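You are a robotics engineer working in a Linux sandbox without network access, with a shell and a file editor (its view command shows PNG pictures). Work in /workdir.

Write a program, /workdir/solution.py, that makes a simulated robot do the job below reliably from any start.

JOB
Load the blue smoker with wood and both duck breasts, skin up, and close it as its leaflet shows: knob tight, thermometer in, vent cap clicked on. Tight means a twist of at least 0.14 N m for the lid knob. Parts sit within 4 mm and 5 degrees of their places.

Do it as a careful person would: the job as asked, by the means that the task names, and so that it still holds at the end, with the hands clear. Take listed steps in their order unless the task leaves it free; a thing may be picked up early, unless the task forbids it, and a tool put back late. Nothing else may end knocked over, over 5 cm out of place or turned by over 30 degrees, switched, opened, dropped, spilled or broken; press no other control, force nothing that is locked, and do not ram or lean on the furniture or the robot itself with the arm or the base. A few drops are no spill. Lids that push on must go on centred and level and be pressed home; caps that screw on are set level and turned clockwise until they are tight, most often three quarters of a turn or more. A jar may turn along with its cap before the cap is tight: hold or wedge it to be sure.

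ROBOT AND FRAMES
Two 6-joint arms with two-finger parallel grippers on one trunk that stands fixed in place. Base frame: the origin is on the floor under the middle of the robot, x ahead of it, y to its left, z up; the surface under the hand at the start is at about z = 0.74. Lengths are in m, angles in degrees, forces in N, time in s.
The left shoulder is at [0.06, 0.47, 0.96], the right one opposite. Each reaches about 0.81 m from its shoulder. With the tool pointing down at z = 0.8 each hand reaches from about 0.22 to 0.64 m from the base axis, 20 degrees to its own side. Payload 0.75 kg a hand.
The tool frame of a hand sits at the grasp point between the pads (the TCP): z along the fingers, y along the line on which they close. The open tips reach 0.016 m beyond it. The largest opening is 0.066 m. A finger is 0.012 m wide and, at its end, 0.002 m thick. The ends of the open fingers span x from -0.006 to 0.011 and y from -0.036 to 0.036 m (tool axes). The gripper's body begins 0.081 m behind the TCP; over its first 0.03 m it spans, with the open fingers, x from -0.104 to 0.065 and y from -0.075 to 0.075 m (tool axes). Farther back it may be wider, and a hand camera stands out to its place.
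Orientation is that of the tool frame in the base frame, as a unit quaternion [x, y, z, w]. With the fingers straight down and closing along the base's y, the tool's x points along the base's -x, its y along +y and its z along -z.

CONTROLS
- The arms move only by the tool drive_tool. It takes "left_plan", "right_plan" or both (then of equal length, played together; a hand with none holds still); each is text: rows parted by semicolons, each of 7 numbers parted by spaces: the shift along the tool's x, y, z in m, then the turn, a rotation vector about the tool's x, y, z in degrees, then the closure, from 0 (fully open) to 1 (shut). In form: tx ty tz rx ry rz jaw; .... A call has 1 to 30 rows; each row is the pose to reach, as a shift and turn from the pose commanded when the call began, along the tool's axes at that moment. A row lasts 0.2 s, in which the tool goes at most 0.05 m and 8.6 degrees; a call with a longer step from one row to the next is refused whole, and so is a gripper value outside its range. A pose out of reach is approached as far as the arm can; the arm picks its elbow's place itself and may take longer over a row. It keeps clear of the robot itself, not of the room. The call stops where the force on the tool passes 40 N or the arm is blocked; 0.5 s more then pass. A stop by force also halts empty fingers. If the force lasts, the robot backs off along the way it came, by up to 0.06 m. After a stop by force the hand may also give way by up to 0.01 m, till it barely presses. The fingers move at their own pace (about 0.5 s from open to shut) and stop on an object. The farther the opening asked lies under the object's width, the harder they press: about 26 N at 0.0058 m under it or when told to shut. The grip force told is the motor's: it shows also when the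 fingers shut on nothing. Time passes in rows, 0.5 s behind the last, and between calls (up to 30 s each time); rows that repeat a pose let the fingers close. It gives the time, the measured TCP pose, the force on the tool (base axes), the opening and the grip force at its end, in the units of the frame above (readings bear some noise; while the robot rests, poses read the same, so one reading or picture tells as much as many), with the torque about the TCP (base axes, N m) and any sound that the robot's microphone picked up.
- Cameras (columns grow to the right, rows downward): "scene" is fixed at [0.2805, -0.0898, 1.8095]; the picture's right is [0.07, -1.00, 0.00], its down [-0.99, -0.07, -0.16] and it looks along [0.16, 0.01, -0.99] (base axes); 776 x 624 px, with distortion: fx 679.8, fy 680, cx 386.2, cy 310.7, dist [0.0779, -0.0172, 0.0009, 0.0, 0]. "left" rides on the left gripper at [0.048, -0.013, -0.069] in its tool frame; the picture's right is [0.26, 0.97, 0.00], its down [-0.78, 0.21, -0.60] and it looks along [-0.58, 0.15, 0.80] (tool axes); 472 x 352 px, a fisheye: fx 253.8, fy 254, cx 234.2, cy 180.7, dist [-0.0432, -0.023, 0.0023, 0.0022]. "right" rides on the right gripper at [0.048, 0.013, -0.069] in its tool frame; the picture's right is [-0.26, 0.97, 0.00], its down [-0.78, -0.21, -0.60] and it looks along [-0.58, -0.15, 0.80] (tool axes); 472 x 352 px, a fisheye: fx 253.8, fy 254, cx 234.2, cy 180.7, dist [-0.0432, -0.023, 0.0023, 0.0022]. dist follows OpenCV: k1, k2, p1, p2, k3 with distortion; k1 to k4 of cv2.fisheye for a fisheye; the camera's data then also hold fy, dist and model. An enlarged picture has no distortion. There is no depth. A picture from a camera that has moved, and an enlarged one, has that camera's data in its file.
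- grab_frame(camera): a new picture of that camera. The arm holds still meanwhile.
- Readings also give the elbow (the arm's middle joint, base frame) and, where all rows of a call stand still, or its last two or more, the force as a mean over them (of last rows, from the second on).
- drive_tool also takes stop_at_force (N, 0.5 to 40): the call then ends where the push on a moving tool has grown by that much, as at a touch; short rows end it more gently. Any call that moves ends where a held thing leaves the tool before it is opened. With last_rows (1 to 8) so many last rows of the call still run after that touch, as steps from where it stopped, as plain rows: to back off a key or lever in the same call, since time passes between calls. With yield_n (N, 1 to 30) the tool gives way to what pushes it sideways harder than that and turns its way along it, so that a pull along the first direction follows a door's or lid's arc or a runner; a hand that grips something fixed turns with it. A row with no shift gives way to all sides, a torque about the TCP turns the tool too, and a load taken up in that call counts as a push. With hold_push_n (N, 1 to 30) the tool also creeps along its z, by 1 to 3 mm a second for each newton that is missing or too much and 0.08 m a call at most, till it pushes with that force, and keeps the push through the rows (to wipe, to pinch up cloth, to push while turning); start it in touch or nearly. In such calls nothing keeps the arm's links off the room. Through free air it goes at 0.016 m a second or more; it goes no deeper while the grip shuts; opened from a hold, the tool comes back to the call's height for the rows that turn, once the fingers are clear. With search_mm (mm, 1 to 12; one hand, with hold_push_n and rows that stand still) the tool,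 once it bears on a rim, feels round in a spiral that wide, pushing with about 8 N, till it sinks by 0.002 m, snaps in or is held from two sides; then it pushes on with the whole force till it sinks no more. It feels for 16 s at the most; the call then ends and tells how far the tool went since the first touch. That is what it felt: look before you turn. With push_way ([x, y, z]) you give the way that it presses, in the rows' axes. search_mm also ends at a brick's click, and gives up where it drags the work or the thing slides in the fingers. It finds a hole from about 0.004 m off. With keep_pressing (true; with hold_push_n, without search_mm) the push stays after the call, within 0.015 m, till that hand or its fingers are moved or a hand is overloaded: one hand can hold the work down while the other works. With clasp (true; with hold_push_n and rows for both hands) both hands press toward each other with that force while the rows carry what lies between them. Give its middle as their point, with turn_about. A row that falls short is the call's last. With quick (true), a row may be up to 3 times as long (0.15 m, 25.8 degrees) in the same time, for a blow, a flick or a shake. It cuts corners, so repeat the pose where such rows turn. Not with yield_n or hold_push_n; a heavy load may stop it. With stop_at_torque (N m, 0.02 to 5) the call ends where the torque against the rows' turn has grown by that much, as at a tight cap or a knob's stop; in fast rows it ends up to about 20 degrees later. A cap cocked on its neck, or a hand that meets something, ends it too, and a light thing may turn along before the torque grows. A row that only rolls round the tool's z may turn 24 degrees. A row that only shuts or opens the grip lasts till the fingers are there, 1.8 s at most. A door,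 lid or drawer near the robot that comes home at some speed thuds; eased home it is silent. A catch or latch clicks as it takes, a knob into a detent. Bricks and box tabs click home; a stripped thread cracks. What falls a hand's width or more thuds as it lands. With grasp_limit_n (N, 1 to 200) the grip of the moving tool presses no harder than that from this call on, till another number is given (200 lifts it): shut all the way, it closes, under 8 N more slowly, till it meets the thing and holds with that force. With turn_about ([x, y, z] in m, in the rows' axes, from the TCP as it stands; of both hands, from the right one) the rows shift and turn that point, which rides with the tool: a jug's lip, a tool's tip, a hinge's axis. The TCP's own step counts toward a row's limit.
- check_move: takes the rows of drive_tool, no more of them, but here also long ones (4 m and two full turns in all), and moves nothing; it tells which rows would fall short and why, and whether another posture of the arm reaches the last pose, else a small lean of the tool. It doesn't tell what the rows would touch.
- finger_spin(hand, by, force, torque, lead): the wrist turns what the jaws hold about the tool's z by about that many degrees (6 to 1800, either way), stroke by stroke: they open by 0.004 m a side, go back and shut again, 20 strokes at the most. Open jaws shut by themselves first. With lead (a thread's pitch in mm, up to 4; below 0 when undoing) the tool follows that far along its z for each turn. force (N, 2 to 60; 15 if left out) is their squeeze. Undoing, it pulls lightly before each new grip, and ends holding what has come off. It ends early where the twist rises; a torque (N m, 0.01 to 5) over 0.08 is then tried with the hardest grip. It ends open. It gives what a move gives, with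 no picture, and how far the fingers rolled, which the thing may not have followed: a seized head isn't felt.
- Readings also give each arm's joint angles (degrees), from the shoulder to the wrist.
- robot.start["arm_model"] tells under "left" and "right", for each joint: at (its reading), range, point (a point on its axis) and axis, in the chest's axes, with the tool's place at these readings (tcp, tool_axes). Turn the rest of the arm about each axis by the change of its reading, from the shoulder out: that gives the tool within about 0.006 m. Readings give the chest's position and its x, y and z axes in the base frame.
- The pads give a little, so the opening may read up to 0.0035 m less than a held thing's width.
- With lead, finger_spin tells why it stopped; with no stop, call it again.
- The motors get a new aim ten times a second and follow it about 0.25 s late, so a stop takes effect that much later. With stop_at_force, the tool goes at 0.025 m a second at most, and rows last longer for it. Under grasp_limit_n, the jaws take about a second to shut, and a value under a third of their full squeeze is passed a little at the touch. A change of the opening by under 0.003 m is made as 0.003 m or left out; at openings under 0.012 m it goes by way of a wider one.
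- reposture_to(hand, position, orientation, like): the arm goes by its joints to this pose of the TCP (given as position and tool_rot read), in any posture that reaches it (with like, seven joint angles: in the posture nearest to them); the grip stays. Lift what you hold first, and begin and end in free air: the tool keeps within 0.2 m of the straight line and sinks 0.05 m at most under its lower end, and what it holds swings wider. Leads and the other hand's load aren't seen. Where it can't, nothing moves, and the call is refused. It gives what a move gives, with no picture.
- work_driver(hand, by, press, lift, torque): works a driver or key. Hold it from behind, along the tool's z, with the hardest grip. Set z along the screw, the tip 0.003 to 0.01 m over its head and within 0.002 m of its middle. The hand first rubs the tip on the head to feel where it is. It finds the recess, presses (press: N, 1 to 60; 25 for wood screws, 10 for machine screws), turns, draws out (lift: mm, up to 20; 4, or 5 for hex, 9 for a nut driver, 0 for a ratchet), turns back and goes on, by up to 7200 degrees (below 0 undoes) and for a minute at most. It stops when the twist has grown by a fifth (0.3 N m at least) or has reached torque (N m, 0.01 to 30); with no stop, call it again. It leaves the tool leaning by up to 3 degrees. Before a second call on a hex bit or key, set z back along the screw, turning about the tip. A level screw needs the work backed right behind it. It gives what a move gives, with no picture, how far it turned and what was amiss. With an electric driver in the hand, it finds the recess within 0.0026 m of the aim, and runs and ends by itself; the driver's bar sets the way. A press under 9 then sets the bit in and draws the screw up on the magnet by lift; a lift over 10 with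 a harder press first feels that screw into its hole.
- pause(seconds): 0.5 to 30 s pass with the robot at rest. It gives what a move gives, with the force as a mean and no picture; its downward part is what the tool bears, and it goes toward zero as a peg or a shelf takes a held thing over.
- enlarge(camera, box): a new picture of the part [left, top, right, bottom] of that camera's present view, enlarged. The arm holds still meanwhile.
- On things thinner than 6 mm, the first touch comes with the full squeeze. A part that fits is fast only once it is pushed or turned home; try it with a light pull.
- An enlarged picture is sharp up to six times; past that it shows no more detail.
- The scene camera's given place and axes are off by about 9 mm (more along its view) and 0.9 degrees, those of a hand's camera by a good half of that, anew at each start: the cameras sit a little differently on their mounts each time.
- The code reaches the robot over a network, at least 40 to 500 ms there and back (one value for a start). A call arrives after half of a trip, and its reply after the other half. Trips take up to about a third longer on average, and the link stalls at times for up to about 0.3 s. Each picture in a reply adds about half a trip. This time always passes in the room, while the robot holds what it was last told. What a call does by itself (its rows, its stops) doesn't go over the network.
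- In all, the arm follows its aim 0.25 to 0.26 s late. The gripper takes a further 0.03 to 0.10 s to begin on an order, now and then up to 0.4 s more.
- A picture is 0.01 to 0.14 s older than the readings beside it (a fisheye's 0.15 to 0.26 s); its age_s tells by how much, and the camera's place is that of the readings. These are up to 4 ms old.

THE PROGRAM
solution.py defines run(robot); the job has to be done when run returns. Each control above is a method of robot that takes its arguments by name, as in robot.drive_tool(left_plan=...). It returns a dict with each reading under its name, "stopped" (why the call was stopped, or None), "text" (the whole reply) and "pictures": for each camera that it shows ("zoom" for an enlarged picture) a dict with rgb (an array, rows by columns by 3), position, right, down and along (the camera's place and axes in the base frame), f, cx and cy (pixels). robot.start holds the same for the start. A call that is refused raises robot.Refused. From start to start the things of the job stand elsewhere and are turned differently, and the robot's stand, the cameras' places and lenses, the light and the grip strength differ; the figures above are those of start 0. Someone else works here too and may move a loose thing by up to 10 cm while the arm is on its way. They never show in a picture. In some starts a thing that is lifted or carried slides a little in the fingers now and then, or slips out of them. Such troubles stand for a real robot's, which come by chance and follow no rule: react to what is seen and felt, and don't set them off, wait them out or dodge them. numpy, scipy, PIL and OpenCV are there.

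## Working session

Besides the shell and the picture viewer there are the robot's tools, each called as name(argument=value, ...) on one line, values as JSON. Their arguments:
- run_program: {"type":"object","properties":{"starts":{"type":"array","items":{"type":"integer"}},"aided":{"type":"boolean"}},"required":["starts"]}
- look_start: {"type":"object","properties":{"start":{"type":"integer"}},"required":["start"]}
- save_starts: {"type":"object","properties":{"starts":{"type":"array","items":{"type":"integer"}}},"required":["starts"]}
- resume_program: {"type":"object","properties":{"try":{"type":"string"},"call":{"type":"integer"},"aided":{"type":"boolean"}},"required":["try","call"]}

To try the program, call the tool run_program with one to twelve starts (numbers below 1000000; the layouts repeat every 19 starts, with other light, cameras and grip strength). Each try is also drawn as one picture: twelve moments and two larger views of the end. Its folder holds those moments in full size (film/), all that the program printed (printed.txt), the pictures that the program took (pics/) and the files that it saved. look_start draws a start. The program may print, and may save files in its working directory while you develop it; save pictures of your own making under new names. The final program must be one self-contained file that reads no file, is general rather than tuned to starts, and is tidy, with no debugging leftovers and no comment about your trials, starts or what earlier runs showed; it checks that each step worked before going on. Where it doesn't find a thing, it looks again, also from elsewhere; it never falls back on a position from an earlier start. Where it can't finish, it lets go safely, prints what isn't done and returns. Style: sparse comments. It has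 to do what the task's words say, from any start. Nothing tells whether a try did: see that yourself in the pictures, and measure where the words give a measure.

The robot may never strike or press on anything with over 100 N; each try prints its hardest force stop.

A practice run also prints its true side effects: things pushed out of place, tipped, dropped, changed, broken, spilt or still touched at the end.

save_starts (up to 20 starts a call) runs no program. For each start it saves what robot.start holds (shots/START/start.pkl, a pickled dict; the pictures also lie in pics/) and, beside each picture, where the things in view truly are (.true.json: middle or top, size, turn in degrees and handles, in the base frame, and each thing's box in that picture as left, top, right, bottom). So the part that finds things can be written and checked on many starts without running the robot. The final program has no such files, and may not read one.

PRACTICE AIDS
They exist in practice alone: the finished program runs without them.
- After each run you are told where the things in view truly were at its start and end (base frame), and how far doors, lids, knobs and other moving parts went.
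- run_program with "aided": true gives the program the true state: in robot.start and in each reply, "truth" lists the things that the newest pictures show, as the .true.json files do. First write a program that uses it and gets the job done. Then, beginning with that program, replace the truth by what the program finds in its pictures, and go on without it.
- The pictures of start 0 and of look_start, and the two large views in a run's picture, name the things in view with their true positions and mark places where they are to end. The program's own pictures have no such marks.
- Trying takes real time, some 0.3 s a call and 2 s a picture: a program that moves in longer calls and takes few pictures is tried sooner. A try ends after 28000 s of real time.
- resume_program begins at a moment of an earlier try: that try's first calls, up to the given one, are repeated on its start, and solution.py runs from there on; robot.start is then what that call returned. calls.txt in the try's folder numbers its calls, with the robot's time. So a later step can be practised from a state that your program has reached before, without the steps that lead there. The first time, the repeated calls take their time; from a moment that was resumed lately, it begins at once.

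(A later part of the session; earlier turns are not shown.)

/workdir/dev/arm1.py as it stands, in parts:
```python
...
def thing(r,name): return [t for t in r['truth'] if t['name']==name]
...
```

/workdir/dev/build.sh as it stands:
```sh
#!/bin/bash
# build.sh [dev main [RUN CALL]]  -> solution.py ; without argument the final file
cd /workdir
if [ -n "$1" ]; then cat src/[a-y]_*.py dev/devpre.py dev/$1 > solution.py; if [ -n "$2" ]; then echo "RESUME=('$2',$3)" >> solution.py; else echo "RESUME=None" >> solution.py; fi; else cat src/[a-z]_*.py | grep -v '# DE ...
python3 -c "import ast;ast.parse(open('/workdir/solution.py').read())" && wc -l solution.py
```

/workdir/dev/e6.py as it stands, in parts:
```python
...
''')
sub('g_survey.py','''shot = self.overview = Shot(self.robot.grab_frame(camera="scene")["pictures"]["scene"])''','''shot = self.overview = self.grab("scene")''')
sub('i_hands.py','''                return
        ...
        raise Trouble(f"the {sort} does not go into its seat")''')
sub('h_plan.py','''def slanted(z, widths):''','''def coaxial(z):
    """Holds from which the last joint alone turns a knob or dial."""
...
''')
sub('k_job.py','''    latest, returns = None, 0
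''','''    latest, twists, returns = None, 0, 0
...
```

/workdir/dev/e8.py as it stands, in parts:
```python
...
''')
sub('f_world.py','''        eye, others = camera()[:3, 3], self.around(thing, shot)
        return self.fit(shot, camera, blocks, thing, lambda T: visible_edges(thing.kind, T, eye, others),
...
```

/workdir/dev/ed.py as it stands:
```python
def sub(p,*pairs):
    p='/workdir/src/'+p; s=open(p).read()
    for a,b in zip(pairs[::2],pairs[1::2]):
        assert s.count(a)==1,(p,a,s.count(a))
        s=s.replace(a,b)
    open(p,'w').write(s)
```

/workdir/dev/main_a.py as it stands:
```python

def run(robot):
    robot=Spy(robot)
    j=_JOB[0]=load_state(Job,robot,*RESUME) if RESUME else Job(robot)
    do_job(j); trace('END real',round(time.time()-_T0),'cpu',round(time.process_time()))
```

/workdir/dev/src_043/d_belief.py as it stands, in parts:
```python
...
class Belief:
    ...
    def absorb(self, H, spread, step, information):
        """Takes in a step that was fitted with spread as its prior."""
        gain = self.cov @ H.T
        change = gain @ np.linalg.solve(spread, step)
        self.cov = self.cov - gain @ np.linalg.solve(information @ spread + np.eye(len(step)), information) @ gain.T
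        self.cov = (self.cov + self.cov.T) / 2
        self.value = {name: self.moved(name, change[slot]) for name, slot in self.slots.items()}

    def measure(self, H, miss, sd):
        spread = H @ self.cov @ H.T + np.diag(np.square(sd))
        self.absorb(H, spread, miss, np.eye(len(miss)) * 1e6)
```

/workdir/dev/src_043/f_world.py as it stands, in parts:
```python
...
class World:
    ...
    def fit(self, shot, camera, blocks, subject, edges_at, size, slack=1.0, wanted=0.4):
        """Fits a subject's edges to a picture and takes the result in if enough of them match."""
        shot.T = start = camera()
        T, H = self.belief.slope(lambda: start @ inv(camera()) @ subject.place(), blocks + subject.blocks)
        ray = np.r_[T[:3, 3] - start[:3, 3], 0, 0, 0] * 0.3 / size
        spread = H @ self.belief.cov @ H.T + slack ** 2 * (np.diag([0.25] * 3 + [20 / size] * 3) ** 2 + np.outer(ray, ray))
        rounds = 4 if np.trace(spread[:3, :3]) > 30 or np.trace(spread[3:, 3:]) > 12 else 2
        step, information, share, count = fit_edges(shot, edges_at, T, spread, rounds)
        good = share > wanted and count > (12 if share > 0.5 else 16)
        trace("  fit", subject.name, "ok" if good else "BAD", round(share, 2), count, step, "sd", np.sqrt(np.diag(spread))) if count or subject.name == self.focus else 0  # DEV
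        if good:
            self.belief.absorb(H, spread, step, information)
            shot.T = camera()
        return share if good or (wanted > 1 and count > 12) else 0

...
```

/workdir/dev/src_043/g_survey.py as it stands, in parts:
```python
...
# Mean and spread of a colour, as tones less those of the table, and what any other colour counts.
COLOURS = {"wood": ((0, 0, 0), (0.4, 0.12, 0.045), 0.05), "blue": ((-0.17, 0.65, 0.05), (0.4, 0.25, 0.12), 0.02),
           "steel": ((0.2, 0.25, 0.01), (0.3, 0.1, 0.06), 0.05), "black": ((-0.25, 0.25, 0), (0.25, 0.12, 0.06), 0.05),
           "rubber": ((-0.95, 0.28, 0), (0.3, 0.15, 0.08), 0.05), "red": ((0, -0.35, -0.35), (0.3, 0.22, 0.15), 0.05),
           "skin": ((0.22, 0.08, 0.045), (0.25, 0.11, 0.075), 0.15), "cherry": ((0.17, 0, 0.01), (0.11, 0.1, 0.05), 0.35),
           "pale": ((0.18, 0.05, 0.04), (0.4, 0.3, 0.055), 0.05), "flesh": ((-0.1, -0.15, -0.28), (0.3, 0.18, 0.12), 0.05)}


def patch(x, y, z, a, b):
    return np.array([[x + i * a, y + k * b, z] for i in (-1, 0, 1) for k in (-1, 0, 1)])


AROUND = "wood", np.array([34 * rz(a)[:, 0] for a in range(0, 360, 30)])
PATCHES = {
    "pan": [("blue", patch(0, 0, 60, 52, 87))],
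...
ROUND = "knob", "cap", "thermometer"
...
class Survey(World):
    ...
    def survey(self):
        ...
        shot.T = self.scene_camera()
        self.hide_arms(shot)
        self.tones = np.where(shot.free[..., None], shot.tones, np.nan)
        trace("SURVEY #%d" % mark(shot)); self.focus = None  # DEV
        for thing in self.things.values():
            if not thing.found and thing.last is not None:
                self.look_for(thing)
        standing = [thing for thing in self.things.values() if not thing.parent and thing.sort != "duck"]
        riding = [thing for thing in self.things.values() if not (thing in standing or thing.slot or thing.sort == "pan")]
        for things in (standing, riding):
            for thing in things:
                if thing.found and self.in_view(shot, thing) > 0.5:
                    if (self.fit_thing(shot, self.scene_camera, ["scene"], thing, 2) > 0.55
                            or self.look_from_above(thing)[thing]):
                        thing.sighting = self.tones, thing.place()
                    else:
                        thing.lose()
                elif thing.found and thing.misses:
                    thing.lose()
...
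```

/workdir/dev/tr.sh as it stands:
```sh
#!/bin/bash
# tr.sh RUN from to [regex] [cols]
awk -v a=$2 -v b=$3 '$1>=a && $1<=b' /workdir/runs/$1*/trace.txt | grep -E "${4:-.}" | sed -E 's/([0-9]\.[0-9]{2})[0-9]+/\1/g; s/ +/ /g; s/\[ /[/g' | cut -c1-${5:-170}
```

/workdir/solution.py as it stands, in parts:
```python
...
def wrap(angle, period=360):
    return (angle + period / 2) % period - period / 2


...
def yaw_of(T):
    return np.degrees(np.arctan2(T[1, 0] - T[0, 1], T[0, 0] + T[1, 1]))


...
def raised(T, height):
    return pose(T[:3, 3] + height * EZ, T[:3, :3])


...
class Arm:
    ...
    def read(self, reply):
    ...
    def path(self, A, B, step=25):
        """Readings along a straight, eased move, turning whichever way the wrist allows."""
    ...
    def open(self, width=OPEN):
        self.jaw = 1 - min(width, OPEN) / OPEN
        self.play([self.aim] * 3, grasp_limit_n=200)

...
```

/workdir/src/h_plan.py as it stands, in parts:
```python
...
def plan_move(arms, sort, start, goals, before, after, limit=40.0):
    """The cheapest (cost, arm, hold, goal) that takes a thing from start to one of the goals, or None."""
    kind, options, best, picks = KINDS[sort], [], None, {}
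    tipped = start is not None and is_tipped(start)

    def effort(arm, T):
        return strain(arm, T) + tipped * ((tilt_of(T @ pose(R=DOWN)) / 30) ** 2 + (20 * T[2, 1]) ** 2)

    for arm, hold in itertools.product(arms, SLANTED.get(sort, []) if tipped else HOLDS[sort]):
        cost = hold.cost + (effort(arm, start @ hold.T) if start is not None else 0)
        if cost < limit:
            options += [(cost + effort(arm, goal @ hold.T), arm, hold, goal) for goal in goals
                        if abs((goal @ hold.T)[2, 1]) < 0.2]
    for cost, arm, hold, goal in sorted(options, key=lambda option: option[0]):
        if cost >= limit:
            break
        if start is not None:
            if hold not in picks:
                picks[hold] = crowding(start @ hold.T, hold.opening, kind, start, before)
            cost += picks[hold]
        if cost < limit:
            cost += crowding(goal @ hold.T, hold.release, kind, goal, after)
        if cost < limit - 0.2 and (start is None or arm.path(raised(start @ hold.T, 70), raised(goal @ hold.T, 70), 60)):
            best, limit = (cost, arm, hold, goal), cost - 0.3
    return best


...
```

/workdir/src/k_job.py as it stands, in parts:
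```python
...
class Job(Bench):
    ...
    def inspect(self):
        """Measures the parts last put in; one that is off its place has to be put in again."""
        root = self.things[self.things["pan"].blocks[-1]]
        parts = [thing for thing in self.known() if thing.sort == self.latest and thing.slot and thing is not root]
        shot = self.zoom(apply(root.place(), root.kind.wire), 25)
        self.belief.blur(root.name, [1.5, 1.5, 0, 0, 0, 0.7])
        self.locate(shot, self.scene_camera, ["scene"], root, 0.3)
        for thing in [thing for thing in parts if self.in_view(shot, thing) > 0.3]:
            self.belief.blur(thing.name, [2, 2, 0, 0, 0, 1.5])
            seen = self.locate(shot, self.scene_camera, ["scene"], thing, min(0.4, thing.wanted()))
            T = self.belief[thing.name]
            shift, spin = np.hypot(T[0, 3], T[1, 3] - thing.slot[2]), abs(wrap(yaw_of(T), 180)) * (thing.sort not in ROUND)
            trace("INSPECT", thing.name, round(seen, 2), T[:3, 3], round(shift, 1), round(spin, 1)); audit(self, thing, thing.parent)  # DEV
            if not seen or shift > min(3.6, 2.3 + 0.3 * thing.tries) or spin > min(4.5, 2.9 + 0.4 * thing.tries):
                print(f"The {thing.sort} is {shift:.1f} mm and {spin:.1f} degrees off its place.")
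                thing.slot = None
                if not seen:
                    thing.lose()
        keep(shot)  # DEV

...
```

```bash
cd /workdir/dev; python3 - <<'E'
from ed import sub
sub('d_belief.py','''

    def measure(self, H, miss, sd):
        spread = H @ self.cov @ H.T + np.diag(np.square(sd))
        self.absorb(H, spread, miss, np.eye(len(miss)) * 1e6)

''','\n')
sub('f_world.py',
'''        spread = H @ self.belief.cov @ H.T + slack ** 2 * (np.diag([0.25] * 3 + [20 / size] * 3) ** 2 + np.outer(ray, ray))
''','''        noise = np.diag([0.25] * 3 + [20 / size] * 3) ** 2 + np.outer(ray, ray)
        spread = H @ self.belief.cov @ H.T + slack ** 2 * noise
''')
sub('g_survey.py',
'''COLOURS = {"wood": ((0, 0, 0), (0.4, 0.12, 0.045), 0.05), "blue": ((-0.17, 0.65, 0.05), (0.4, 0.25, 0.12), 0.02),
           "steel": ((0.2, 0.25, 0.01), (0.3, 0.1, 0.06), 0.05), "black": ((-0.25, 0.25, 0), (0.25, 0.12, 0.06), 0.05),
           "rubber": ((-0.95, 0.28, 0), (0.3, 0.15, 0.08), 0.05), "red": ((0, -0.35, -0.35), (0.3, 0.22, 0.15), 0.05),
           "skin": ((0.22, 0.08, 0.045), (0.25, 0.11, 0.075), 0.15), "cherry": ((0.17, 0, 0.01), (0.11, 0.1, 0.05), 0.35),
           "pale": ((0.18, 0.05, 0.04), (0.4, 0.3, 0.055), 0.05), "flesh": ((-0.1, -0.15, -0.28), (0.3, 0.18, 0.12), 0.05)}
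''','''COLOURS = {
    "wood": ((0, 0, 0), (0.4, 0.12, 0.045), 0.05),
    "blue": ((-0.17, 0.65, 0.05), (0.4, 0.25, 0.12), 0.02),
    "steel": ((0.2, 0.25, 0.01), (0.3, 0.1, 0.06), 0.05),
    "black": ((-0.25, 0.25, 0), (0.25, 0.12, 0.06), 0.05),
    "rubber": ((-0.95, 0.28, 0), (0.3, 0.15, 0.08), 0.05),
    "red": ((0, -0.35, -0.35), (0.3, 0.22, 0.15), 0.05),
    "skin": ((0.22, 0.08, 0.045), (0.25, 0.11, 0.075), 0.15),
    "cherry": ((0.17, 0, 0.01), (0.11, 0.1, 0.05), 0.35),
    "pale": ((0.18, 0.05, 0.04), (0.4, 0.3, 0.055), 0.05),
    "flesh": ((-0.1, -0.15, -0.28), (0.3, 0.18, 0.12), 0.05),
}
''',
'''        riding = [thing for thing in self.things.values() if not (thing in standing or thing.slot or thing.sort == "pan")]
''','''        riding = [thing for thing in self.things.values()
                  if not (thing in standing or thing.slot or thing.sort == "pan")]
''')
sub('h_plan.py',
'''        if cost < limit - 0.2 and (start is None or arm.path(raised(start @ hold.T, 70), raised(goal @ hold.T, 70), 60)):
''','''        if cost < limit - 0.2 and (start is None or arm.path(*(raised(T @ hold.T, 70) for T in (start, goal)), 60)):
''')
sub('k_job.py',
'''            shift, spin = np.hypot(T[0, 3], T[1, 3] - thing.slot[2]), abs(wrap(yaw_of(T), 180)) * (thing.sort not in ROUND)
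''','''            shift = np.hypot(T[0, 3], T[1, 3] - thing.slot[2])
            spin = abs(wrap(yaw_of(T), 180)) * (thing.sort not in ROUND)
''')
import glob,re
for f in sorted(glob.glob('/workdir/src/[b-z]_*.py')):
    s=open(f).read(); s='\n\n'+s.strip('\n')+'\n'; open(f,'w').write(s)
E
./build.sh; awk 'length>120{print FNR": "length}' ../solution.py; python3 -m pyflakes ../solution.py 2>&1 | head; python3 -m pycodestyle --max-line-length=120 ../solution.py 2>&1 | head; python3 - <<'E'
import re,ast
s=open('/workdir/solution.py').read()
names=set(re.findall(r'^\s*def (\w+)',s,re.M))|set(re.findall(r'\b[A-Z][A-Z_]{2,}\b',s))|set(re.findall(r'self\.(\w+)',s))
print([n for n in names if len(re.findall(r'\b'+n+r'\b',s))<2])
print([i for i,m in enumerate(s.split('\n\n\n\n'))][1:])
E
cat mc1.txt mc2.txt | grep -c " ok "; cat mc1.txt mc2.txt | grep -v " ok " | cut -c1-200
```

```text
2279 solution.py
python3.13: No module named pyflakes
python3.13: No module named pycodestyle
['BORDER_CONSTANT', '__getitem__', 'INTER_LINEAR', 'run']
[1]
42
1063 37 13s left ['put the stand back'] 22 **stand>(315,-139)** stand>r(180,0,8)(260,10,-90)c0 guard>r(-90,20,10)(305,-410,0)c1 drag pan r(90,35,8)(582,-144) drag pan r(180,0,7)(345,-144) drag pan r(0
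1066 40 29s !!! no hand can bring the stand back 19 stand>l(0,30,8)(335,130,-90)c3 block 1>l(87,0,8)(260,115,99)c0 block 3>r(-3,0,8)(350,-275,34)c0 guard>r(90,25,10)(305,-185,-90)c3 drag pan l(92,45,8
```

```bash
cd /workdir/dev; python3 - <<'E'
s=open('/workdir/solution.py').read()
i=s.index('\n\n\n\n'); print(repr(s[i-80:i+80]))
E
pkill -f "mc.py"; cat mc1.txt mc2.txt | wc -l; cat mc1.txt mc2.txt | grep -v " ok " | cut -c1-100; ./build.sh main_a.py
```

```text
'Solid([rz(a) @ [r, 0, z] + y * EY for a in range(0, 360, 30) for z in (z0, z1)])\n\n\n\n# ---------------------------------------------------------------- pictures\n'
46
1063 37 13s left ['put the stand back'] 22 **stand>(315,-139)** stand>r(180,0,8)(260,10,-90)c0 guard
1066 40 29s !!! no hand can bring the stand back 19 stand>l(0,30,8)(335,130,-90)c3 block 1>l(87,0,8)
2384 solution.py
```

run_program(starts=[127,128,129,130,131,132,133,134,135,136,137,138], aided=true)

```text
start 127: the program ran to its end; ended at 1469 s after 896 calls; force stops 0; side effects: none; picture: runs/044_start127/film.png
truly, at the start (base frame, m): smoker pan middle [0.604, 0.157, 0.771], turned -88.0 degrees; cherry wood block middle [0.426, -0.151, 0.748], turned 155.0 degrees; cherry wood block middle [0.356, -0.145, 0.748], turned -119.0 degrees; cherry wood block middle [0.29, -0.219, 0.748], turned 53.0 degrees; drip guard middle [0.589, 0.012, 0.758], turned -91.0 degrees; wire smoker grid middle [0.618, -0.152, 0.755], turned -90.0 degrees; cured duck breast middle [0.383, 0.341, 0.761], turned -92.0 degrees; cured duck breast middle [0.382, 0.197, 0.761], turned -88.0 degrees; smoker lid middle [0.594, 0.328, 0.766], turned -98.0 degrees; lid thermometer middle [0.406, 0.074, 0.772], turned -60.0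 degrees; lid knob middle [0.352, -0.046, 0.754], turned -124.0 degrees; vent cap middle [0.426, 0.039, 0.788], turned 120.0 degrees; thermometer stand middle [0.415, 0.058, 0.76], turned -60.0 degrees; narrow meat board middle [0.382, 0.269, 0.744], turned -90.0 degrees; smoked duck chunk middle [0.449, -0.274, 0.762], turned 99.0 degrees; smoked duck chunk middle [0.523, -0.274, 0.762], turned 90.0 degrees
truly, at the end (base frame, m): smoker pan middle [0.304, -0.007, 0.771], turned -89.0 degrees; smoker lid middle [0.304, -0.006, 0.821], turned -89.0 degrees; lid thermometer middle [0.387, -0.005, 0.835], turned -89.0 degrees; lid knob middle [0.304, -0.006, 0.849], turned 127.0 degrees; vent cap middle [0.234, -0.008, 0.844], turned 90.0 degrees
Setback: the left arm stopped: stopped in row 29 (left hand): the held thing left the tool; the commanded pose is now the measured one.
Setback: the left arm cannot reach [378. -11. 915.].
The smoker is loaded and closed.

start 128: the program ran to its end; ended at 1256 s after 876 calls; force stops 0; side effects: none; picture: runs/044_start128/film.png
truly, at the start (base frame, m): smoker pan middle [0.603, 0.168, 0.771], turned -93.0 degrees; cherry wood block middle [0.355, -0.147, 0.748], turned 88.0 degrees; cherry wood block middle [0.433, -0.037, 0.748], turned -65.0 degrees; cherry wood block middle [0.329, -0.257, 0.748], turned -77.0 degrees; drip guard middle [0.585, 0.006, 0.758], turned -95.0 degrees; wire smoker grid middle [0.57, -0.152, 0.755], turned -86.0 degrees; cured duck breast middle [0.399, 0.337, 0.761], turned -106.0 degrees; cured duck breast middle [0.365, 0.197, 0.761], turned -102.0 degrees; smoker lid middle [0.587, 0.355, 0.766], turned -92.0 degrees; lid thermometer middle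 [0.39, 0.077, 0.772], turned -61.0 degrees; lid knob middle [0.276, -0.031, 0.754], turned 84.0 degrees; vent cap middle [0.409, 0.042, 0.788], turned 119.0 degrees; narrow meat board middle [0.382, 0.267, 0.744], turned -104.0 degrees; thermometer stand middle [0.399, 0.062, 0.76], turned -61.0 degrees; smoked duck chunk middle [0.449, -0.274, 0.762], turned 99.0 degrees; smoked duck chunk middle [0.523, -0.274, 0.762], turned 90.0 degrees
truly, at the end (base frame, m): smoker pan middle [0.301, -0.006, 0.771], turned -89.0 degrees; smoker lid middle [0.301, -0.006, 0.821], turned -89.0 degrees; lid thermometer middle [0.384, -0.004, 0.835], turned -89.0 degrees; lid knob middle [0.301, -0.006, 0.849], turned -2.0 degrees; vent cap middle [0.231, -0.007, 0.844], turned 91.0 degrees
Setback: the left arm cannot reach [379.  -7. 917.].
The smoker is loaded and closed.

start 129: the program ran to its end; ended at 1348 s after 843 calls; force stops 0; side effects: none; picture: runs/044_start129/film.png
truly, at the start (base frame, m): smoker pan middle [0.599, 0.066, 0.771], turned -82.0 degrees; cherry wood block middle [0.312, -0.303, 0.748], turned 30.0 degrees; cherry wood block middle [0.396, -0.091, 0.748], turned -89.0 degrees; cherry wood block middle [0.353, -0.224, 0.748], turned 93.0 degrees; drip guard middle [0.615, -0.094, 0.758], turned -89.0 degrees; wire smoker grid middle [0.607, -0.253, 0.755], turned -90.0 degrees; cured duck breast middle [0.376, 0.236, 0.761], turned -83.0 degrees; cured duck breast middle [0.398, 0.094, 0.761], turned -79.0 degrees; smoker lid middle [0.597, 0.255, 0.766], turned -89.0 degrees; lid thermometer middle [0.466, -0.065, 0.772], turned -107.0 degrees; lid knob middle [0.368, -0.162, 0.754], turned -32.0 degrees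; vent cap middle [0.455, -0.104, 0.788], turned 73.0 degrees; narrow meat board middle [0.387, 0.165, 0.744], turned -81.0 degrees; thermometer stand middle [0.461, -0.082, 0.76], turned -107.0 degrees; smoked duck chunk middle [0.449, -0.374, 0.762], turned 99.0 degrees; smoked duck chunk middle [0.486, -0.426, 0.762], turned -81.0 degrees
truly, at the end (base frame, m): smoker pan middle [0.298, -0.065, 0.771], turned -90.0 degrees; smoker lid middle [0.299, -0.064, 0.821], turned -90.0 degrees; lid thermometer middle [0.383, -0.064, 0.835], turned -91.0 degrees; lid knob middle [0.299, -0.064, 0.849], turned -118.0 degrees; vent cap middle [0.229, -0.064, 0.844], turned 135.0 degrees
Setback: the block is not where it was.
The smoker is loaded and closed.

start 130: the program ran to its end; ended at 1322 s after 900 calls; force stops 0; side effects: none; picture: runs/044_start130/film.png
truly, at the start (base frame, m): smoker pan middle [0.606, 0.178, 0.771], turned -85.0 degrees; cherry wood block middle [0.413, -0.064, 0.748], turned 129.0 degrees; cherry wood block middle [0.328, -0.035, 0.748], turned 4.0 degrees; cherry wood block middle [0.327, -0.093, 0.748], turned 99.0 degrees; drip guard middle [0.6, 0.013, 0.758], turned -90.0 degrees; wire smoker grid middle [0.57, -0.133, 0.755], turned -92.0 degrees; cured duck breast middle [0.369, 0.344, 0.761], turned -85.0 degrees; cured duck breast middle [0.387, 0.201, 0.761], turned -81.0 degrees; smoker lid middle [0.597, 0.347, 0.766], turned -92.0 degrees; lid thermometer middle [0.418, 0.04, 0.772], turned -98.0 degrees; lid knob middle [0.289, 0.028, 0.754], turned 68.0 degrees; vent cap middle [0.413, 0.0, 0.788], turned 82.0 degrees; thermometer stand middle [0.416, 0.022, 0.76], turned -98.0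 degrees; smoked duck chunk middle [0.449, -0.274, 0.762], turned 99.0 degrees; narrow meat board middle [0.378, 0.273, 0.744], turned -83.0 degrees; smoked duck chunk middle [0.523, -0.274, 0.762], turned 90.0 degrees
truly, at the end (base frame, m): smoker pan middle [0.303, 0.021, 0.771], turned -91.0 degrees; smoker lid middle [0.303, 0.021, 0.821], turned -91.0 degrees; lid thermometer middle [0.387, 0.02, 0.835], turned -91.0 degrees; lid knob middle [0.303, 0.021, 0.849], turned 23.0 degrees; vent cap middle [0.233, 0.022, 0.844], turned 92.0 degrees
Setback: the stand is not where it was.
Setback: the stand is not where it was.
Setback: the stand is not where it was.
Not done: put the stand back.

start 131: the program ran to its end; ended at 1274 s after 855 calls; force stops 0; side effects: none; picture: runs/044_start131/film.png
truly, at the start (base frame, m): smoker pan middle [0.608, 0.077, 0.771], turned -90.0 degrees; cherry wood block middle [0.365, -0.125, 0.748], turned 10.0 degrees; cherry wood block middle [0.309, -0.303, 0.748], turned -113.0 degrees; cherry wood block middle [0.444, -0.169, 0.748], turned 41.0 degrees; drip guard middle [0.611, -0.098, 0.758], turned -81.0 degrees; wire smoker grid middle [0.616, -0.251, 0.755], turned 91.0 degrees; cured duck breast middle [0.358, 0.196, 0.761], turned -93.0 degrees; cured duck breast middle [0.356, 0.052, 0.761], turned -89.0 degrees; smoker lid middle [0.593, 0.253, 0.766], turned -99.0 degrees; lid thermometer middle [0.439, -0.046, 0.772], turned -99.0 degrees; lid knob middle [0.38, -0.258, 0.754], turned 130.0 degrees; vent cap middle [0.433, -0.086, 0.788], turned 81.0 degrees; thermometer stand middle [0.436, -0.064, 0.76], turned -99.0 degrees; narrow meat board middle [0.357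, 0.124, 0.744], turned -91.0 degrees; smoked duck chunk middle [0.449, -0.374, 0.762], turned 99.0 degrees; smoked duck chunk middle [0.523, -0.374, 0.762], turned 90.0 degrees
truly, at the end (base frame, m): smoker pan middle [0.295, -0.105, 0.771], turned -89.0 degrees; smoker lid middle [0.294, -0.104, 0.821], turned -89.0 degrees; lid thermometer middle [0.378, -0.102, 0.835], turned -89.0 degrees; lid knob middle [0.294, -0.104, 0.849], turned 34.0 degrees; vent cap middle [0.224, -0.106, 0.844], turned 91.0 degrees; narrow meat board middle [0.358, 0.124, 0.744], turned -91.0 degrees
Setback: the block is not where it was.
The smoker is loaded and closed.

start 132: the program ran to its end; ended at 1636 s after 872 calls; force stops 0; side effects: none; picture: runs/044_start132/film.png
truly, at the start (base frame, m): smoker pan middle [0.587, -0.032, 0.771], turned -92.0 degrees; cherry wood block middle [0.336, 0.023, 0.748], turned 103.0 degrees; cherry wood block middle [0.419, -0.367, 0.748], turned -87.0 degrees; cherry wood block middle [0.431, -0.259, 0.748], turned 137.0 degrees; drip guard middle [0.597, -0.188, 0.758], turned -90.0 degrees; wire smoker grid middle [0.587, -0.348, 0.755], turned -81.0 degrees; cured duck breast middle [0.431, 0.152, 0.761], turned -92.0 degrees; cured duck breast middle [0.431, 0.008, 0.761], turned -88.0 degrees; smoker lid middle [0.59, 0.167, 0.766], turned -85.0 degrees; lid thermometer middle [0.403, -0.147, 0.772], turned -126.0 degrees; lid knob middle [0.305, -0.259, 0.754], turned -52.0 degrees; vent cap middle [0.379, -0.179, 0.788], turned 54.0 degrees; thermometer stand middle [0.392, -0.162, 0.76], turned -126.0 degrees; narrow meat board middle [0.431, 0.08, 0.744], turned -90.0 degrees; smoked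 duck chunk middle [0.449, -0.474, 0.762], turned 99.0 degrees
truly, at the end (base frame, m): smoker pan middle [0.292, -0.146, 0.771], turned -90.0 degrees; smoker lid middle [0.293, -0.145, 0.821], turned -90.0 degrees; lid thermometer middle [0.376, -0.144, 0.835], turned -88.0 degrees; lid knob middle [0.293, -0.145, 0.849], turned -95.0 degrees; vent cap middle [0.223, -0.145, 0.844], turned 92.0 degrees
Setback: the left arm stopped: stopped in row 7 (left hand): the held thing left the tool; the commanded pose is now the measured one.
The smoker is loaded and closed.

start 133: the program ran to its end; ended at 1286 s after 786 calls; force stops 0; side effects: none; picture: runs/044_start133/film.png
truly, at the start (base frame, m): smoker pan middle [0.594, -0.033, 0.771], turned -82.0 degrees; cherry wood block middle [0.305, -0.028, 0.748], turned -79.0 degrees; cherry wood block middle [0.445, -0.31, 0.748], turned 103.0 degrees; cherry wood block middle [0.44, -0.25, 0.748], turned 71.0 degrees; drip guard middle [0.597, -0.188, 0.758], turned -90.0 degrees; wire smoker grid middle [0.6, -0.352, 0.755], turned -81.0 degrees; cured duck breast middle [0.428, 0.173, 0.761], turned -94.0 degrees; cured duck breast middle [0.424, 0.029, 0.761], turned -90.0 degrees; smoker lid middle [0.596, 0.158, 0.766], turned -86.0 degrees; lid thermometer middle [0.384, -0.121, 0.772], turned -70.0 degrees; lid knob middle [0.378, -0.308, 0.754], turned 99.0 degrees; vent cap middle [0.397, -0.159, 0.788], turned 110.0 degrees; thermometer stand middle [0.39, -0.138, 0.76], turned -70.0 degrees; narrow meat board middle [0.426, 0.101, 0.744], turned -92.0 degrees; smoked duck chunk middle [0.449, -0.474, 0.762], turned 99.0 degrees; smoked duck chunk middle [0.523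, -0.474, 0.762], turned 90.0 degrees
truly, at the end (base frame, m): smoker pan middle [0.296, -0.128, 0.771], turned -89.0 degrees; smoker lid middle [0.297, -0.128, 0.821], turned -89.0 degrees; lid thermometer middle [0.38, -0.126, 0.835], turned -90.0 degrees; lid knob middle [0.297, -0.128, 0.849], turned 60.0 degrees; vent cap middle [0.227, -0.129, 0.844], turned 92.0 degrees
The smoker is loaded and closed.

start 134: the program ran to its end; ended at 1500 s after 972 calls; force stops 0; side effects: none; picture: runs/044_start134/film.png
truly, at the start (base frame, m): smoker pan middle [0.591, 0.065, 0.771], turned -91.0 degrees; cherry wood block middle [0.47, -0.051, 0.748], turned 79.0 degrees; cherry wood block middle [0.352, -0.181, 0.748], turned 134.0 degrees; cherry wood block middle [0.369, -0.258, 0.748], turned -73.0 degrees; drip guard middle [0.602, -0.086, 0.758], turned -89.0 degrees; wire smoker grid middle [0.544, -0.238, 0.755], turned -87.0 degrees; cured duck breast middle [0.424, 0.248, 0.761], turned -104.0 degrees; cured duck breast middle [0.395, 0.107, 0.761], turned -100.0 degrees; smoker lid middle [0.589, 0.232, 0.766], turned -89.0 degrees; lid thermometer middle [0.398, -0.06, 0.772], turned -85.0 degrees; lid knob middle [0.295, -0.261, 0.754], turned 142.0 degrees; vent cap middle [0.402, -0.1, 0.788], turned 95.0 degrees; thermometer stand middle [0.4, -0.078, 0.76], turned -85.0 degrees; smoked duck chunk middle [0.449, -0.374, 0.762], turned 99.0 degrees; narrow meat board middle [0.409, 0.178, 0.744], turned -102.0 degrees; smoked duck chunk middle [0.523, -0.374, 0.762], turned 90.0 degrees
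truly, at the end (base frame, m): smoker pan middle [0.297, -0.055, 0.771], turned -90.0 degrees; smoker lid middle [0.297, -0.054, 0.821], turned -90.0 degrees; lid thermometer middle [0.38, -0.053, 0.835], turned -90.0 degrees; lid knob middle [0.297, -0.054, 0.849], turned 42.0 degrees; vent cap middle [0.227, -0.055, 0.844], turned -160.0 degrees
Setback: the right arm stopped: stopped in row 1 (right hand): the held thing left the tool; the commanded pose is now the measured one.
Setback: the right arm stopped: stopped in row 10 (right hand): the held thing left the tool; the commanded pose is now the measured one.
Setback: the stand is not where it was.
Setback: the stand is not where it was.
Not done: put the stand back.

start 135: the program ran to its end; ended at 1511 s after 935 calls; force stops 0; side effects: none; picture: runs/044_start135/film.png
truly, at the start (base frame, m): smoker pan middle [0.603, 0.077, 0.771], turned -92.0 degrees; cherry wood block middle [0.347, -0.001, 0.748], turned 99.0 degrees; cherry wood block middle [0.378, -0.324, 0.748], turned -120.0 degrees; cherry wood block middle [0.277, -0.161, 0.748], turned 34.0 degrees; drip guard middle [0.57, -0.08, 0.758], turned -86.0 degrees; wire smoker grid middle [0.528, -0.241, 0.755], turned -82.0 degrees; cured duck breast middle [0.432, 0.269, 0.761], turned -92.0 degrees; cured duck breast middle [0.431, 0.125, 0.761], turned -88.0 degrees; smoker lid middle [0.6, 0.255, 0.766], turned 90.0 degrees; lid thermometer middle [0.406, -0.068, 0.772], turned -60.0 degrees; lid knob middle [0.298, -0.283, 0.754], turned 64.0 degrees; vent cap middle [0.427, -0.103, 0.788], turned 120.0 degrees; thermometer stand middle [0.416, -0.084, 0.76], turned -60.0 degrees; narrow meat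 board middle [0.432, 0.197, 0.744], turned -90.0 degrees; smoked duck chunk middle [0.449, -0.374, 0.762], turned 99.0 degrees; smoked duck chunk middle [0.523, -0.374, 0.762], turned 90.0 degrees
truly, at the end (base frame, m): smoker pan middle [0.296, -0.028, 0.771], turned -89.0 degrees; smoker lid middle [0.296, -0.029, 0.821], turned -89.0 degrees; lid thermometer middle [0.378, -0.027, 0.835], turned -89.0 degrees; lid knob middle [0.296, -0.029, 0.849], turned -25.0 degrees; vent cap middle [0.226, -0.031, 0.844], turned 135.0 degrees
Setback: the lid does not go into its seat.
The smoker is loaded and closed.

start 136: the program ran to its end; ended at 1146 s after 823 calls; force stops 0; side effects: none; picture: runs/044_start136/film.png
truly, at the start (base frame, m): smoker pan middle [0.587, 0.065, 0.771], turned -88.0 degrees; cherry wood block middle [0.383, -0.21, 0.748], turned -95.0 degrees; cherry wood block middle [0.33, -0.077, 0.748], turned -69.0 degrees; cherry wood block middle [0.439, -0.209, 0.748], turned 155.0 degrees; drip guard middle [0.583, -0.099, 0.758], turned -91.0 degrees; wire smoker grid middle [0.599, -0.25, 0.755], turned -88.0 degrees; cured duck breast middle [0.394, 0.267, 0.761], turned -85.0 degrees; cured duck breast middle [0.412, 0.124, 0.761], turned -81.0 degrees; smoker lid middle [0.591, 0.261, 0.766], turned -96.0 degrees; lid thermometer middle [0.441, -0.072, 0.772], turned -107.0 degrees; lid knob middle [0.294, -0.327, 0.754], turned 175.0 degrees; vent cap middle [0.429, -0.11, 0.788], turned 73.0 degrees; thermometer stand middle [0.436, -0.089, 0.76], turned -107.0 degrees; narrow meat board middle [0.403, 0.196, 0.744], turned -83.0 degrees; smoked duck chunk middle [0.449, -0.374, 0.762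], turned 99.0 degrees; smoked duck chunk middle [0.523, -0.374, 0.762], turned 90.0 degrees
truly, at the end (base frame, m): smoker pan middle [0.296, -0.039, 0.771], turned -90.0 degrees; smoker lid middle [0.297, -0.039, 0.821], turned -90.0 degrees; lid thermometer middle [0.38, -0.038, 0.835], turned -91.0 degrees; lid knob middle [0.297, -0.039, 0.849], turned 130.0 degrees; vent cap middle [0.227, -0.039, 0.844], turned 136.0 degrees
The smoker is loaded and closed.

start 137: the program ran to its end; ended at 1446 s after 834 calls; force stops 0; side effects: none; picture: runs/044_start137/film.png
truly, at the start (base frame, m): smoker pan middle [0.61, 0.064, 0.771], turned -88.0 degrees; cherry wood block middle [0.331, -0.005, 0.748], turned -20.0 degrees; cherry wood block middle [0.519, -0.069, 0.748], turned -132.0 degrees; cherry wood block middle [0.594, -0.058, 0.748], turned 55.0 degrees; drip guard middle [0.305, -0.191, 0.758], turned -16.0 degrees; wire smoker grid middle [0.571, -0.202, 0.755], turned -94.0 degrees; cured duck breast middle [0.425, 0.245, 0.761], turned -89.0 degrees; cured duck breast middle [0.433, 0.102, 0.761], turned -85.0 degrees; smoker lid middle [0.597, 0.242, 0.766], turned -92.0 degrees; lid thermometer middle [0.431, -0.053, 0.772], turned -85.0 degrees; lid knob middle [0.424, -0.285, 0.754], turned 83.0 degrees; vent cap middle [0.434, -0.093, 0.788], turned 95.0 degrees; narrow meat board middle [0.429, 0.174, 0.744], turned -87.0 degrees; thermometer stand middle [0.432, -0.071, 0.76], turned -85.0 degrees; smoked duck chunk middle [0.449, -0.374, 0.762], turned 99.0 degrees; smoked duck chunk middle [0.523, -0.374, 0.762], turned 90.0 degrees
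truly, at the end (base frame, m): smoker pan middle [0.298, -0.052, 0.771], turned -90.0 degrees; smoker lid middle [0.299, -0.052, 0.821], turned -90.0 degrees; lid thermometer middle [0.382, -0.051, 0.835], turned -90.0 degrees; lid knob middle [0.299, -0.052, 0.849], turned -61.0 degrees; vent cap middle [0.229, -0.052, 0.844], turned 137.0 degrees
The smoker is loaded and closed.

start 138: the program ran to its end; ended at 1300 s after 909 calls; force stops 0; side effects: none; picture: runs/044_start138/film.png
truly, at the start (base frame, m): smoker pan middle [0.599, 0.115, 0.771], turned -82.0 degrees; cherry wood block middle [0.339, 0.116, 0.748], turned 110.0 degrees; cherry wood block middle [0.427, -0.236, 0.748], turned 125.0 degrees; cherry wood block middle [0.318, 0.031, 0.748], turned -23.0 degrees; drip guard middle [0.612, -0.048, 0.758], turned -90.0 degrees; wire smoker grid middle [0.592, -0.2, 0.755], turned -91.0 degrees; cured duck breast middle [0.431, 0.302, 0.761], turned -92.0 degrees; cured duck breast middle [0.431, 0.158, 0.761], turned -88.0 degrees; smoker lid middle [0.587, 0.299, 0.766], turned -87.0 degrees; lid thermometer middle [0.421, 0.025, 0.772], turned -77.0 degrees; lid knob middle [0.325, -0.191, 0.754], turned 115.0 degrees; vent cap middle [0.43, -0.014, 0.788], turned 103.0 degrees; thermometer stand middle [0.425, 0.007, 0.76], turned -77.0 degrees; narrow meat board middle [0.431, 0.23, 0.744], turned -90.0 degrees; smoked duck chunk middle [0.449, -0.324, 0.762], turned 99.0 degrees; smoked duck chunk middle [0.523, -0.324, 0.762], turned 90.0 degrees
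truly, at the end (base frame, m): smoker pan middle [0.303, -0.005, 0.771], turned -90.0 degrees; smoker lid middle [0.304, -0.005, 0.821], turned -89.0 degrees; lid thermometer middle [0.387, -0.003, 0.835], turned -90.0 degrees; lid knob middle [0.304, -0.005, 0.849], turned 72.0 degrees; vent cap middle [0.234, -0.005, 0.844], turned 134.0 degrees
Setback: the guard is not where it was.
The duck is 3.9 mm and 3.0 degrees off its place.
Setback: the stand is not where it was.
Setback: the stand is not where it was.
Not done: put the stand back.
```

```bash
cd /workdir; cd dev; python3 fin.py 044; for s in 130 134 138; do echo == $s; grep -n "!!!\|GRASP stand\|END" ../runs/044_start$s/trace.txt | cut -c1-140; done
```

```text
044_start127 bl 1.0/1 bl 1.4/1 bl 1.0/0 gu 1.0/0 gr 1.5/0 du 1.9/0 du 1.7/1 kn 0.0/0 ca 0.5/0 th 0.7/0 stand 29/15 tw [0.37]
044_start128 bl 1.4/1 bl 1.4/1 bl 2.0/1 gu 0.2/0 gr 2.3/0 du 0.8/1 du 0.7/0 kn 0.0/0 ca 0.5/0 th 0.8/0 stand 44/15 tw [0.34]
044_start129 bl 0.2/1 bl 1.4/1 bl 1.0/1 gu 1.0/0 gr 2.3/0 du 1.2/1 du 1.3/0 kn 0.0/0 ca 0.5/0 th 0.9/1 stand 10/-17 tw [0.33]
044_start130 bl 1.4/1 bl 1.0/0 bl 2.2/2 gu 2.2/0 gr 1.5/0 du 1.1/1 du 1.7/1 kn 0.0/0 ca 1.3/0 th 1.0/0 stand 67/-7 tw [0.34]
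044_start131 bl 3.2/1 bl 1.4/1 bl 1.0/1 gu 1.0/0 gr 2.1/0 du 2.7/1 du 2.0/0 kn 0.0/0 ca 0.9/0 th 1.0/0 stand 34/-10 tw [0.34]
044_start132 bl 3.2/1 bl 1.0/0 bl 1.4/1 gu 1.4/0 gr 0.5/1 du 0.6/1 du 1.2/0 kn 0.0/0 ca 0.5/0 th 1.2/2 stand 45/-21 tw [0.31]
044_start133 bl 1.0/1 bl 1.0/1 bl 1.4/0 gu 1.4/0 gr 2.1/0 du 0.8/1 du 1.0/0 kn 0.0/0 ca 1.1/0 th 0.8/1 stand 43/21 tw [0.32]
044_start134 bl 1.0/0 bl 0.2/1 bl 1.0/1 gu 2.2/1 gr 1.1/1 du 1.3/1 du 0.6/0 kn 0.0/0 ca 1.1/0 th 1.2/0 stand 81/5 tw [0.32]
044_start135 bl 2.2/1 bl 3.0/0 bl 3.0/0 gu 0.2/0 gr 1.1/0 du 1.4/0 du 0.7/1 kn 0.0/0 ca 0.9/0 th 1.5/0 stand 22/25 tw [0.31]
044_start136 bl 1.0/1 bl 1.0/1 bl 2.0/0 gu 1.0/0 gr 1.1/0 du 1.7/1 du 0.6/0 kn 0.0/0 ca 0.5/0 th 1.2/1 stand 37/-17 tw [0.58]
044_start137 bl 0.2/1 bl 1.0/0 bl 1.0/0 gu 1.0/0 gr 0.5/0 du 0.8/1 du 1.8/1 kn 0.0/0 ca 0.5/0 th 1.2/0 stand 42/5 tw [0.31]
044_start138 bl 1.0/1 bl 0.2/1 bl 2.0/2 gu 1.4/0 gr 1.1/0 du 0.6/2 du 1.2/0 kn 0.0/0 ca 1.1/0 th 0.8/1 stand 153/-167 tw [0.41]
== 130
111:28 GRASP stand left (180, 10, 8) [409.7  20.4 740. ]
2477:816 GRASP stand left (0, 20, 8) [279.2 177.5 739.8]
2582:856 GRASP stand left (84, 40, 0) [478.4  16.4 740. ]
2592:861 !!! the stand is not where it was 
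2607:865 GRASP stand left (84, 40, 0) [478.4  16.4 740. ]
2617:870 !!! the stand is not where it was 
2632:874 GRASP stand left (84, 40, 0) [478.4  16.4 740. ]
2677:891 GRASP stand left (84, 40, 0) [478.1  17.4 740. ]
2687:896 !!! the stand is not where it was 
2702:900 END real 1555 cpu 107
== 134
160:56 GRASP stand right (180, 20, 8) [395.1 -84.5 740. ]
210:73 !!! the right arm stopped: stopped in row 1 (right hand): the held thing left the tool; the commanded pose is now the measured one 
271:90 GRASP stand right (180, 15, 8) [402.9 -74.3 740. ]
2521:850 GRASP stand right (180, 10, 8) [272.8 102.6 740. ]
2570:871 !!! the right arm stopped: stopped in row 10 (right hand): the held thing left the tool; the commanded pose is now the measured one
2600:880 GRASP stand left (0, 25, 8) [301.4  85.4 740. ]
2698:917 GRASP stand left (0, 40, 8) [471.9 -19.1 740. ]
2784:954 GRASP stand right (94, 41, 0) [479.4 -60.4 740. ]
2794:959 !!! the stand is not where it was 
2808:963 GRASP stand right (94, 41, 0) [479.4 -60.4 740. ]
2818:968 !!! the stand is not where it was 
2832:972 END real 1715 cpu 113
== 138
122:42 GRASP stand right (0, 20, 8) [422.8   6.1 740. ]
333:108 !!! the guard is not where it was 
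2415:802 GRASP stand right (180, 30, 8) [ 399.  -152.9  740. ]
2509:837 GRASP stand left (84, 40, 0) [478.  11. 740.]
2519:842 !!! the stand is not where it was 
2534:846 GRASP stand left (84, 40, 0) [478.  11. 740.]
2544:851 !!! the stand is not where it was 
2558:855 GRASP stand left (84, 40, 0) [478.  11. 740.]
2602:872 GRASP stand left (180, 20, 8) [478.4  10.5 740. ]
2689:909 END real 1565 cpu 113
```

```bash
cd /workdir/dev; cat sv.py; ./tr.sh 044_start138 800 910 "GRASP|look|fit stand|AUDIT|!!!|SURVEY|MERIT|zoom" 150 | head -90
```

```text
# sv.py RUN k n1 n2 ... : overlay of the fits of shots
from lib import *
def load(run,n):
    d=pickle.load(open(glob.glob(f'/workdir/runs/{run}*/shot{n:03d}.pkl')[0],'rb')); s=Shot(d['lens']); s.T=d['T']; s.d=d; s.free0=s.free.copy(); s.free=np.unpackbits(d["free"])[:s.free.size].reshape(s.free.shape); return s
if __name__=='__main__':
    ims=[]
    for a in sys.argv[3:]:
        n,*b=a.split(':'); s=load(sys.argv[1],int(n)); k=float(sys.argv[2])
        im=show(s,[(s,u,w) for u,w in s.d['dbg']],k)
        if b: l,t,r,bt=[int(int(v)*k) for v in b[0].split(',')]; im=im[t:bt,l:r]
        ims.append(label(im,n))
    pack(ims)
801 SURVEY #243
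801 fit stand BAD 0.78 89 [0. 0.1 0.1 -0. 0. 0. ] sd [0.7 1.1 4. 0.3 0.3 0.3]
802 zoom #244
802 AUDIT thermometer vs lid err [0.4 -0.2 0.6] yaw 0.5 tilt est 0.1 true 0 true rel [-0.6 83. 13.5] yaw -1.0
802 GRASP stand right (180, 30, 8) [399. -152.9 740. ]
805 look right #245 at [400. -159. 915.5] q [32.9 15.3 104.3 30.2 47. -74.9]
805 fit stand ok 0.64 31 [0.1 -0.1 0.5 -0. -0. -0. ] sd [0.7 0.8 1.1 0.3 0.3 0.3]
807 look right #246 at [399.9 -158.7 831.6] q [33.1 24.4 108.9 38.8 35.7 -87. ]
807 fit stand ok 0.8 68 [-0.1 1. 0.8 -0.1 -0.1 -0.2] sd [0.7 0.9 0.8 0.3 0.3 0.5]
809 look right #247 at [399.9 -158.5 798.2] q [33.2 28.8 109.7 44. 31.8 -93.1]
809 fit stand ok 0.73 79 [0.1 0.3 0.6 -0. -0.1 -0.1] sd [0.7 0.8 0.6 0.3 0.3 0.6]
815 look right #248 at [397.6 -157.9 775.5] q [33.1 32. 110.1 49.5 29.8 -99.4]
815 fit stand ok 0.73 83 [0.3 0.7 1.2 0.1 -0. -0.1] sd [0.7 0.7 0.7 0.3 0.3 0.4]
815 AUDIT stand vs world err [-3.2 3.9 0.1] yaw -0.2 tilt est 0.2 true 0 
818 look right #249 at [397.6 -159.7 796.2] q [33.1 28.8 110.1 45. 31.8 -94. ]
818 fit stand ok 0.77 81 [-0.2 -1.7 0.1 -0.2 0.1 0.1] sd [1. 1.3 1.3 2.1 1.5 1.5]
824 look right #250 at [476.9 4.5 795.3] q [42.6 56.1 56.1 25.9 49.5 -62.3]
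824 fit stand ok 0.82 86 [0. -0.2 0.1 -0.1 0.2 -0. ] sd [0.4 0.6 0.6 0.6 0.6 0.5]
824 AUDIT stand vs world err [-4.2 3.6 1.3] yaw -0.2 tilt est 0.6 true 1 
833 look right #251 at [479.1 5.3 825.5] q [42.7 53.4 55.4 24.2 51.8 -60.6]
833 fit stand ok 0.87 78 [-0.2 1.1 0.7 -0. -0.1 0.2] sd [2.4 2.4 1.2 0.4 0.4 2. ]
833 AUDIT stand vs world err [-5. 4. 0.] yaw -0.0 tilt est 0.0 true 0 
836 SURVEY #252
836 fit stand BAD 0.79 92 [0.3 0.1 0.9 -0. -0. -0. ] sd [1.4 1.2 4. 0.3 0.3 0.5]
837 zoom #253
837 AUDIT thermometer vs lid err [0.4 -0.4 0.5] yaw 0.7 tilt est 0.0 true 0 true rel [-0.6 83. 13.5] yaw -1.0
837 GRASP stand left (84, 40, 0) [478. 11. 740.]
840 look left #254 at [591.6 17.3 916.6] q [-40.7 51.5 43.9 4.8 43.7 -45.3]
842 look left #255 at [590. 17.8 830.8] q [-40.9 56.7 50.2 7.9 32.9 -49.2]
842 fit stand BAD 0.0 0 [0. 0. 0. 0. 0. 0.] sd [1.8 1.8 1.4 0.4 0.4 0.7]
842 fit stand BAD 0.0 0 [0. 0. 0. 0. 0. 0.] sd [4.9 5. 2.6 0.7 0.7 4.1]
842 !!! the stand is not where it was 
845 SURVEY #256
845 fit stand BAD 0.77 89 [0.3 0.2 0.8 -0. -0. 0. ] sd [1.4 1.2 4. 0.3 0.3 0.6]
846 zoom #257
846 AUDIT thermometer vs lid err [0.4 -0.4 0.5] yaw 0.7 tilt est 0.0 true 0 true rel [-0.6 83. 13.5] yaw -1.0
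846 GRASP stand left (84, 40, 0) [478. 11. 740.]
849 look left #258 at [591.7 17.5 916.4] q [-40.7 51.3 44.3 4.6 43.3 -45.3]
851 look left #259 at [589.1 17.9 830.7] q [-40.8 56.5 50.8 7.3 32.4 -48.4]
851 fit stand BAD 0.0 0 [0. 0. 0. 0. 0. 0.] sd [1.8 1.8 1.4 0.4 0.4 0.8]
851 fit stand BAD 0.0 0 [0. 0. 0. 0. 0. 0.] sd [4.9 5. 2.6 0.7 0.7 4.1]
851 !!! the stand is not where it was 
854 SURVEY #260
854 fit stand BAD 0.79 91 [0.4 0.1 0.8 -0. -0. 0. ] sd [1.5 1.3 4. 0.3 0.3 0.8]
855 zoom #261
855 AUDIT thermometer vs lid err [0.4 -0.4 0.5] yaw 0.5 tilt est 0.0 true 0 true rel [-0.6 83. 13.5] yaw -1.0
855 GRASP stand left (84, 40, 0) [478. 11. 740.]
858 look left #262 at [591.6 17.3 916.5] q [-40.8 51.6 43.7 5.1 43.9 -45.6]
860 look left #263 at [588.7 19.3 830. ] q [-40.8 56.2 51.4 7.5 32.1 -48.7]
860 fit stand BAD 0.0 0 [0. 0. 0. 0. 0. 0.] sd [1.8 1.9 1.4 0.4 0.4 0.9]
860 fit stand BAD 0.0 0 [0. 0. 0. 0. 0. 0.] sd [4.9 5. 2.6 0.7 0.7 4.1]
862 look left #264 at [589.8 19.2 795.5] q [-40.7 59.8 51.1 8.6 28.9 -50.2]
862 fit stand BAD 0.0 0 [0. 0. 0. 0. 0. 0.] sd [1.8 1.9 1.4 0.4 0.4 1. ]
862 fit stand BAD 0.0 0 [0. 0. 0. 0. 0. 0.] sd [4.9 5. 2.6 0.7 0.7 4.1]
866 look left #265 at [541. 15.6 862.3] q [-44.6 45.7 65.7 13.8 29.2 -57.4]
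866 fit stand BAD 0.0 0 [0. 0. 0. 0. 0. 0.] sd [3.4 3.4 1.4 0.4 0.4 5. ]
866 fit stand BAD 0.0 0 [0. 0. 0. 0. 0. 0.] sd [5.7 5.8 2.6 0.7 0.7 6.4]
869 SURVEY #266
870 zoom #267
870 fit stand BAD 0.33 24 [0.3 -3.8 -0. 0. -0. 1.1] sd [5.1 5. 4. 0.3 0.3 5.1]
871 zoom #268
871 fit stand ok 0.9 104 [-2.9 -1.8 -3. -0.1 -0.2 1. ] sd [5.1 5. 4. 0.3 0.3 5.1]
871 MERIT stand 0.52 0.33
872 zoom #269
872 AUDIT thermometer vs lid err [0.4 -0.4 0.5] yaw 0.6 tilt est 0.0 true 0 true rel [-0.6 83. 13.5] yaw -1.0
872 GRASP stand left (180, 20, 8) [478.4 10.5 740. ]
875 look left #270 at [480.3 12.8 915.5] q [-41.3 50.5 39.5 -19.6 74.3 44.2]
875 fit stand ok 0.95 54 [-1.2 -0.4 -0.1 -0. 0.1 -0. ] sd [1.5 1.5 1.4 0.4 0.4 0.5]
877 look left #271 at [477.2 13.5 828.5] q [-41.4 53.9 49.6 -21.1 61.9 47.9]
877 fit stand ok 0.93 80 [-0.8 -0.4 -1. -0.1 0. -0. ] sd [0.9 1. 1.1 0.4 0.4 0.6]
879 look left #272 at [477.2 13.6 797.2] q [-41.5 56.3 51.3 -21.7 57.9 49.3]
879 fit stand ok 0.86 94 [-0.3 -0.4 -0.2 -0.2 -0. -0.1] sd [0.7 0.8 0.8 0.3 0.4 0.6]
888 look left #273 at [477.2 13.2 773.6] q [-41.5 58.9 50.7 -22. 56.4 49.6]
888 fit stand ok 0.78 88 [0.2 -0.4 0.4 -0.2 0. 0. ] sd [0.6 0.7 0.7 0.3 0.4 0.4]
888 AUDIT stand vs world err [-4.8 3.2 -0.1] yaw -0.1 tilt est 0.0 true 0 
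891 look left #274 at [477.1 13.5 795.4] q [-41.6 56.8 50.3 -21.1 58.7 48.5]
891 fit stand ok 0.72 72 [-0. 0.1 0.5 0.5 0.1 -0.3] sd [1. 1.3 1.3 2.1 1.5 1.5]
896 look left #275 at [487. 144.4 796.1] q [-41. 59.2 45.4 9.4 87.5 -139.2]
896 fit stand ok 0.65 68 [-0. 0.2 -0.2 0. 0. 0. ] sd [0.5 0.6 0.6 0.6 0.6 0.5]
896 AUDIT stand vs world err [-3.9 3.2 -0. ] yaw -0.3 tilt est 0.4 true 0 
905 look left #276 at [487.4 143.7 824.3] q [-41. 56.8 44.6 9.4 89.9 -138.5]
905 fit stand ok 0.88 85 [-0.4 0.8 0.1 -0.1 0. -0. ] sd [2.3 2.2 1.1 0.4 0.4 2. ]
905 AUDIT stand vs world err [-3.9 3. 0. ] yaw 0.5 tilt est 0.0 true 0 
908 SURVEY #277
908 fit stand BAD 0.74 85 [-0.5 0.2 1.6 -0. -0. -0. ] sd [1.3 0.8 4. 0.3 0.3 0.5]
909 zoom #278
909 AUDIT thermometer vs lid err [0.4 -0.5 0.5] yaw 0.8 tilt est 0.0 true 0 true rel [-0.6 83. 13.5] yaw -1.0
```

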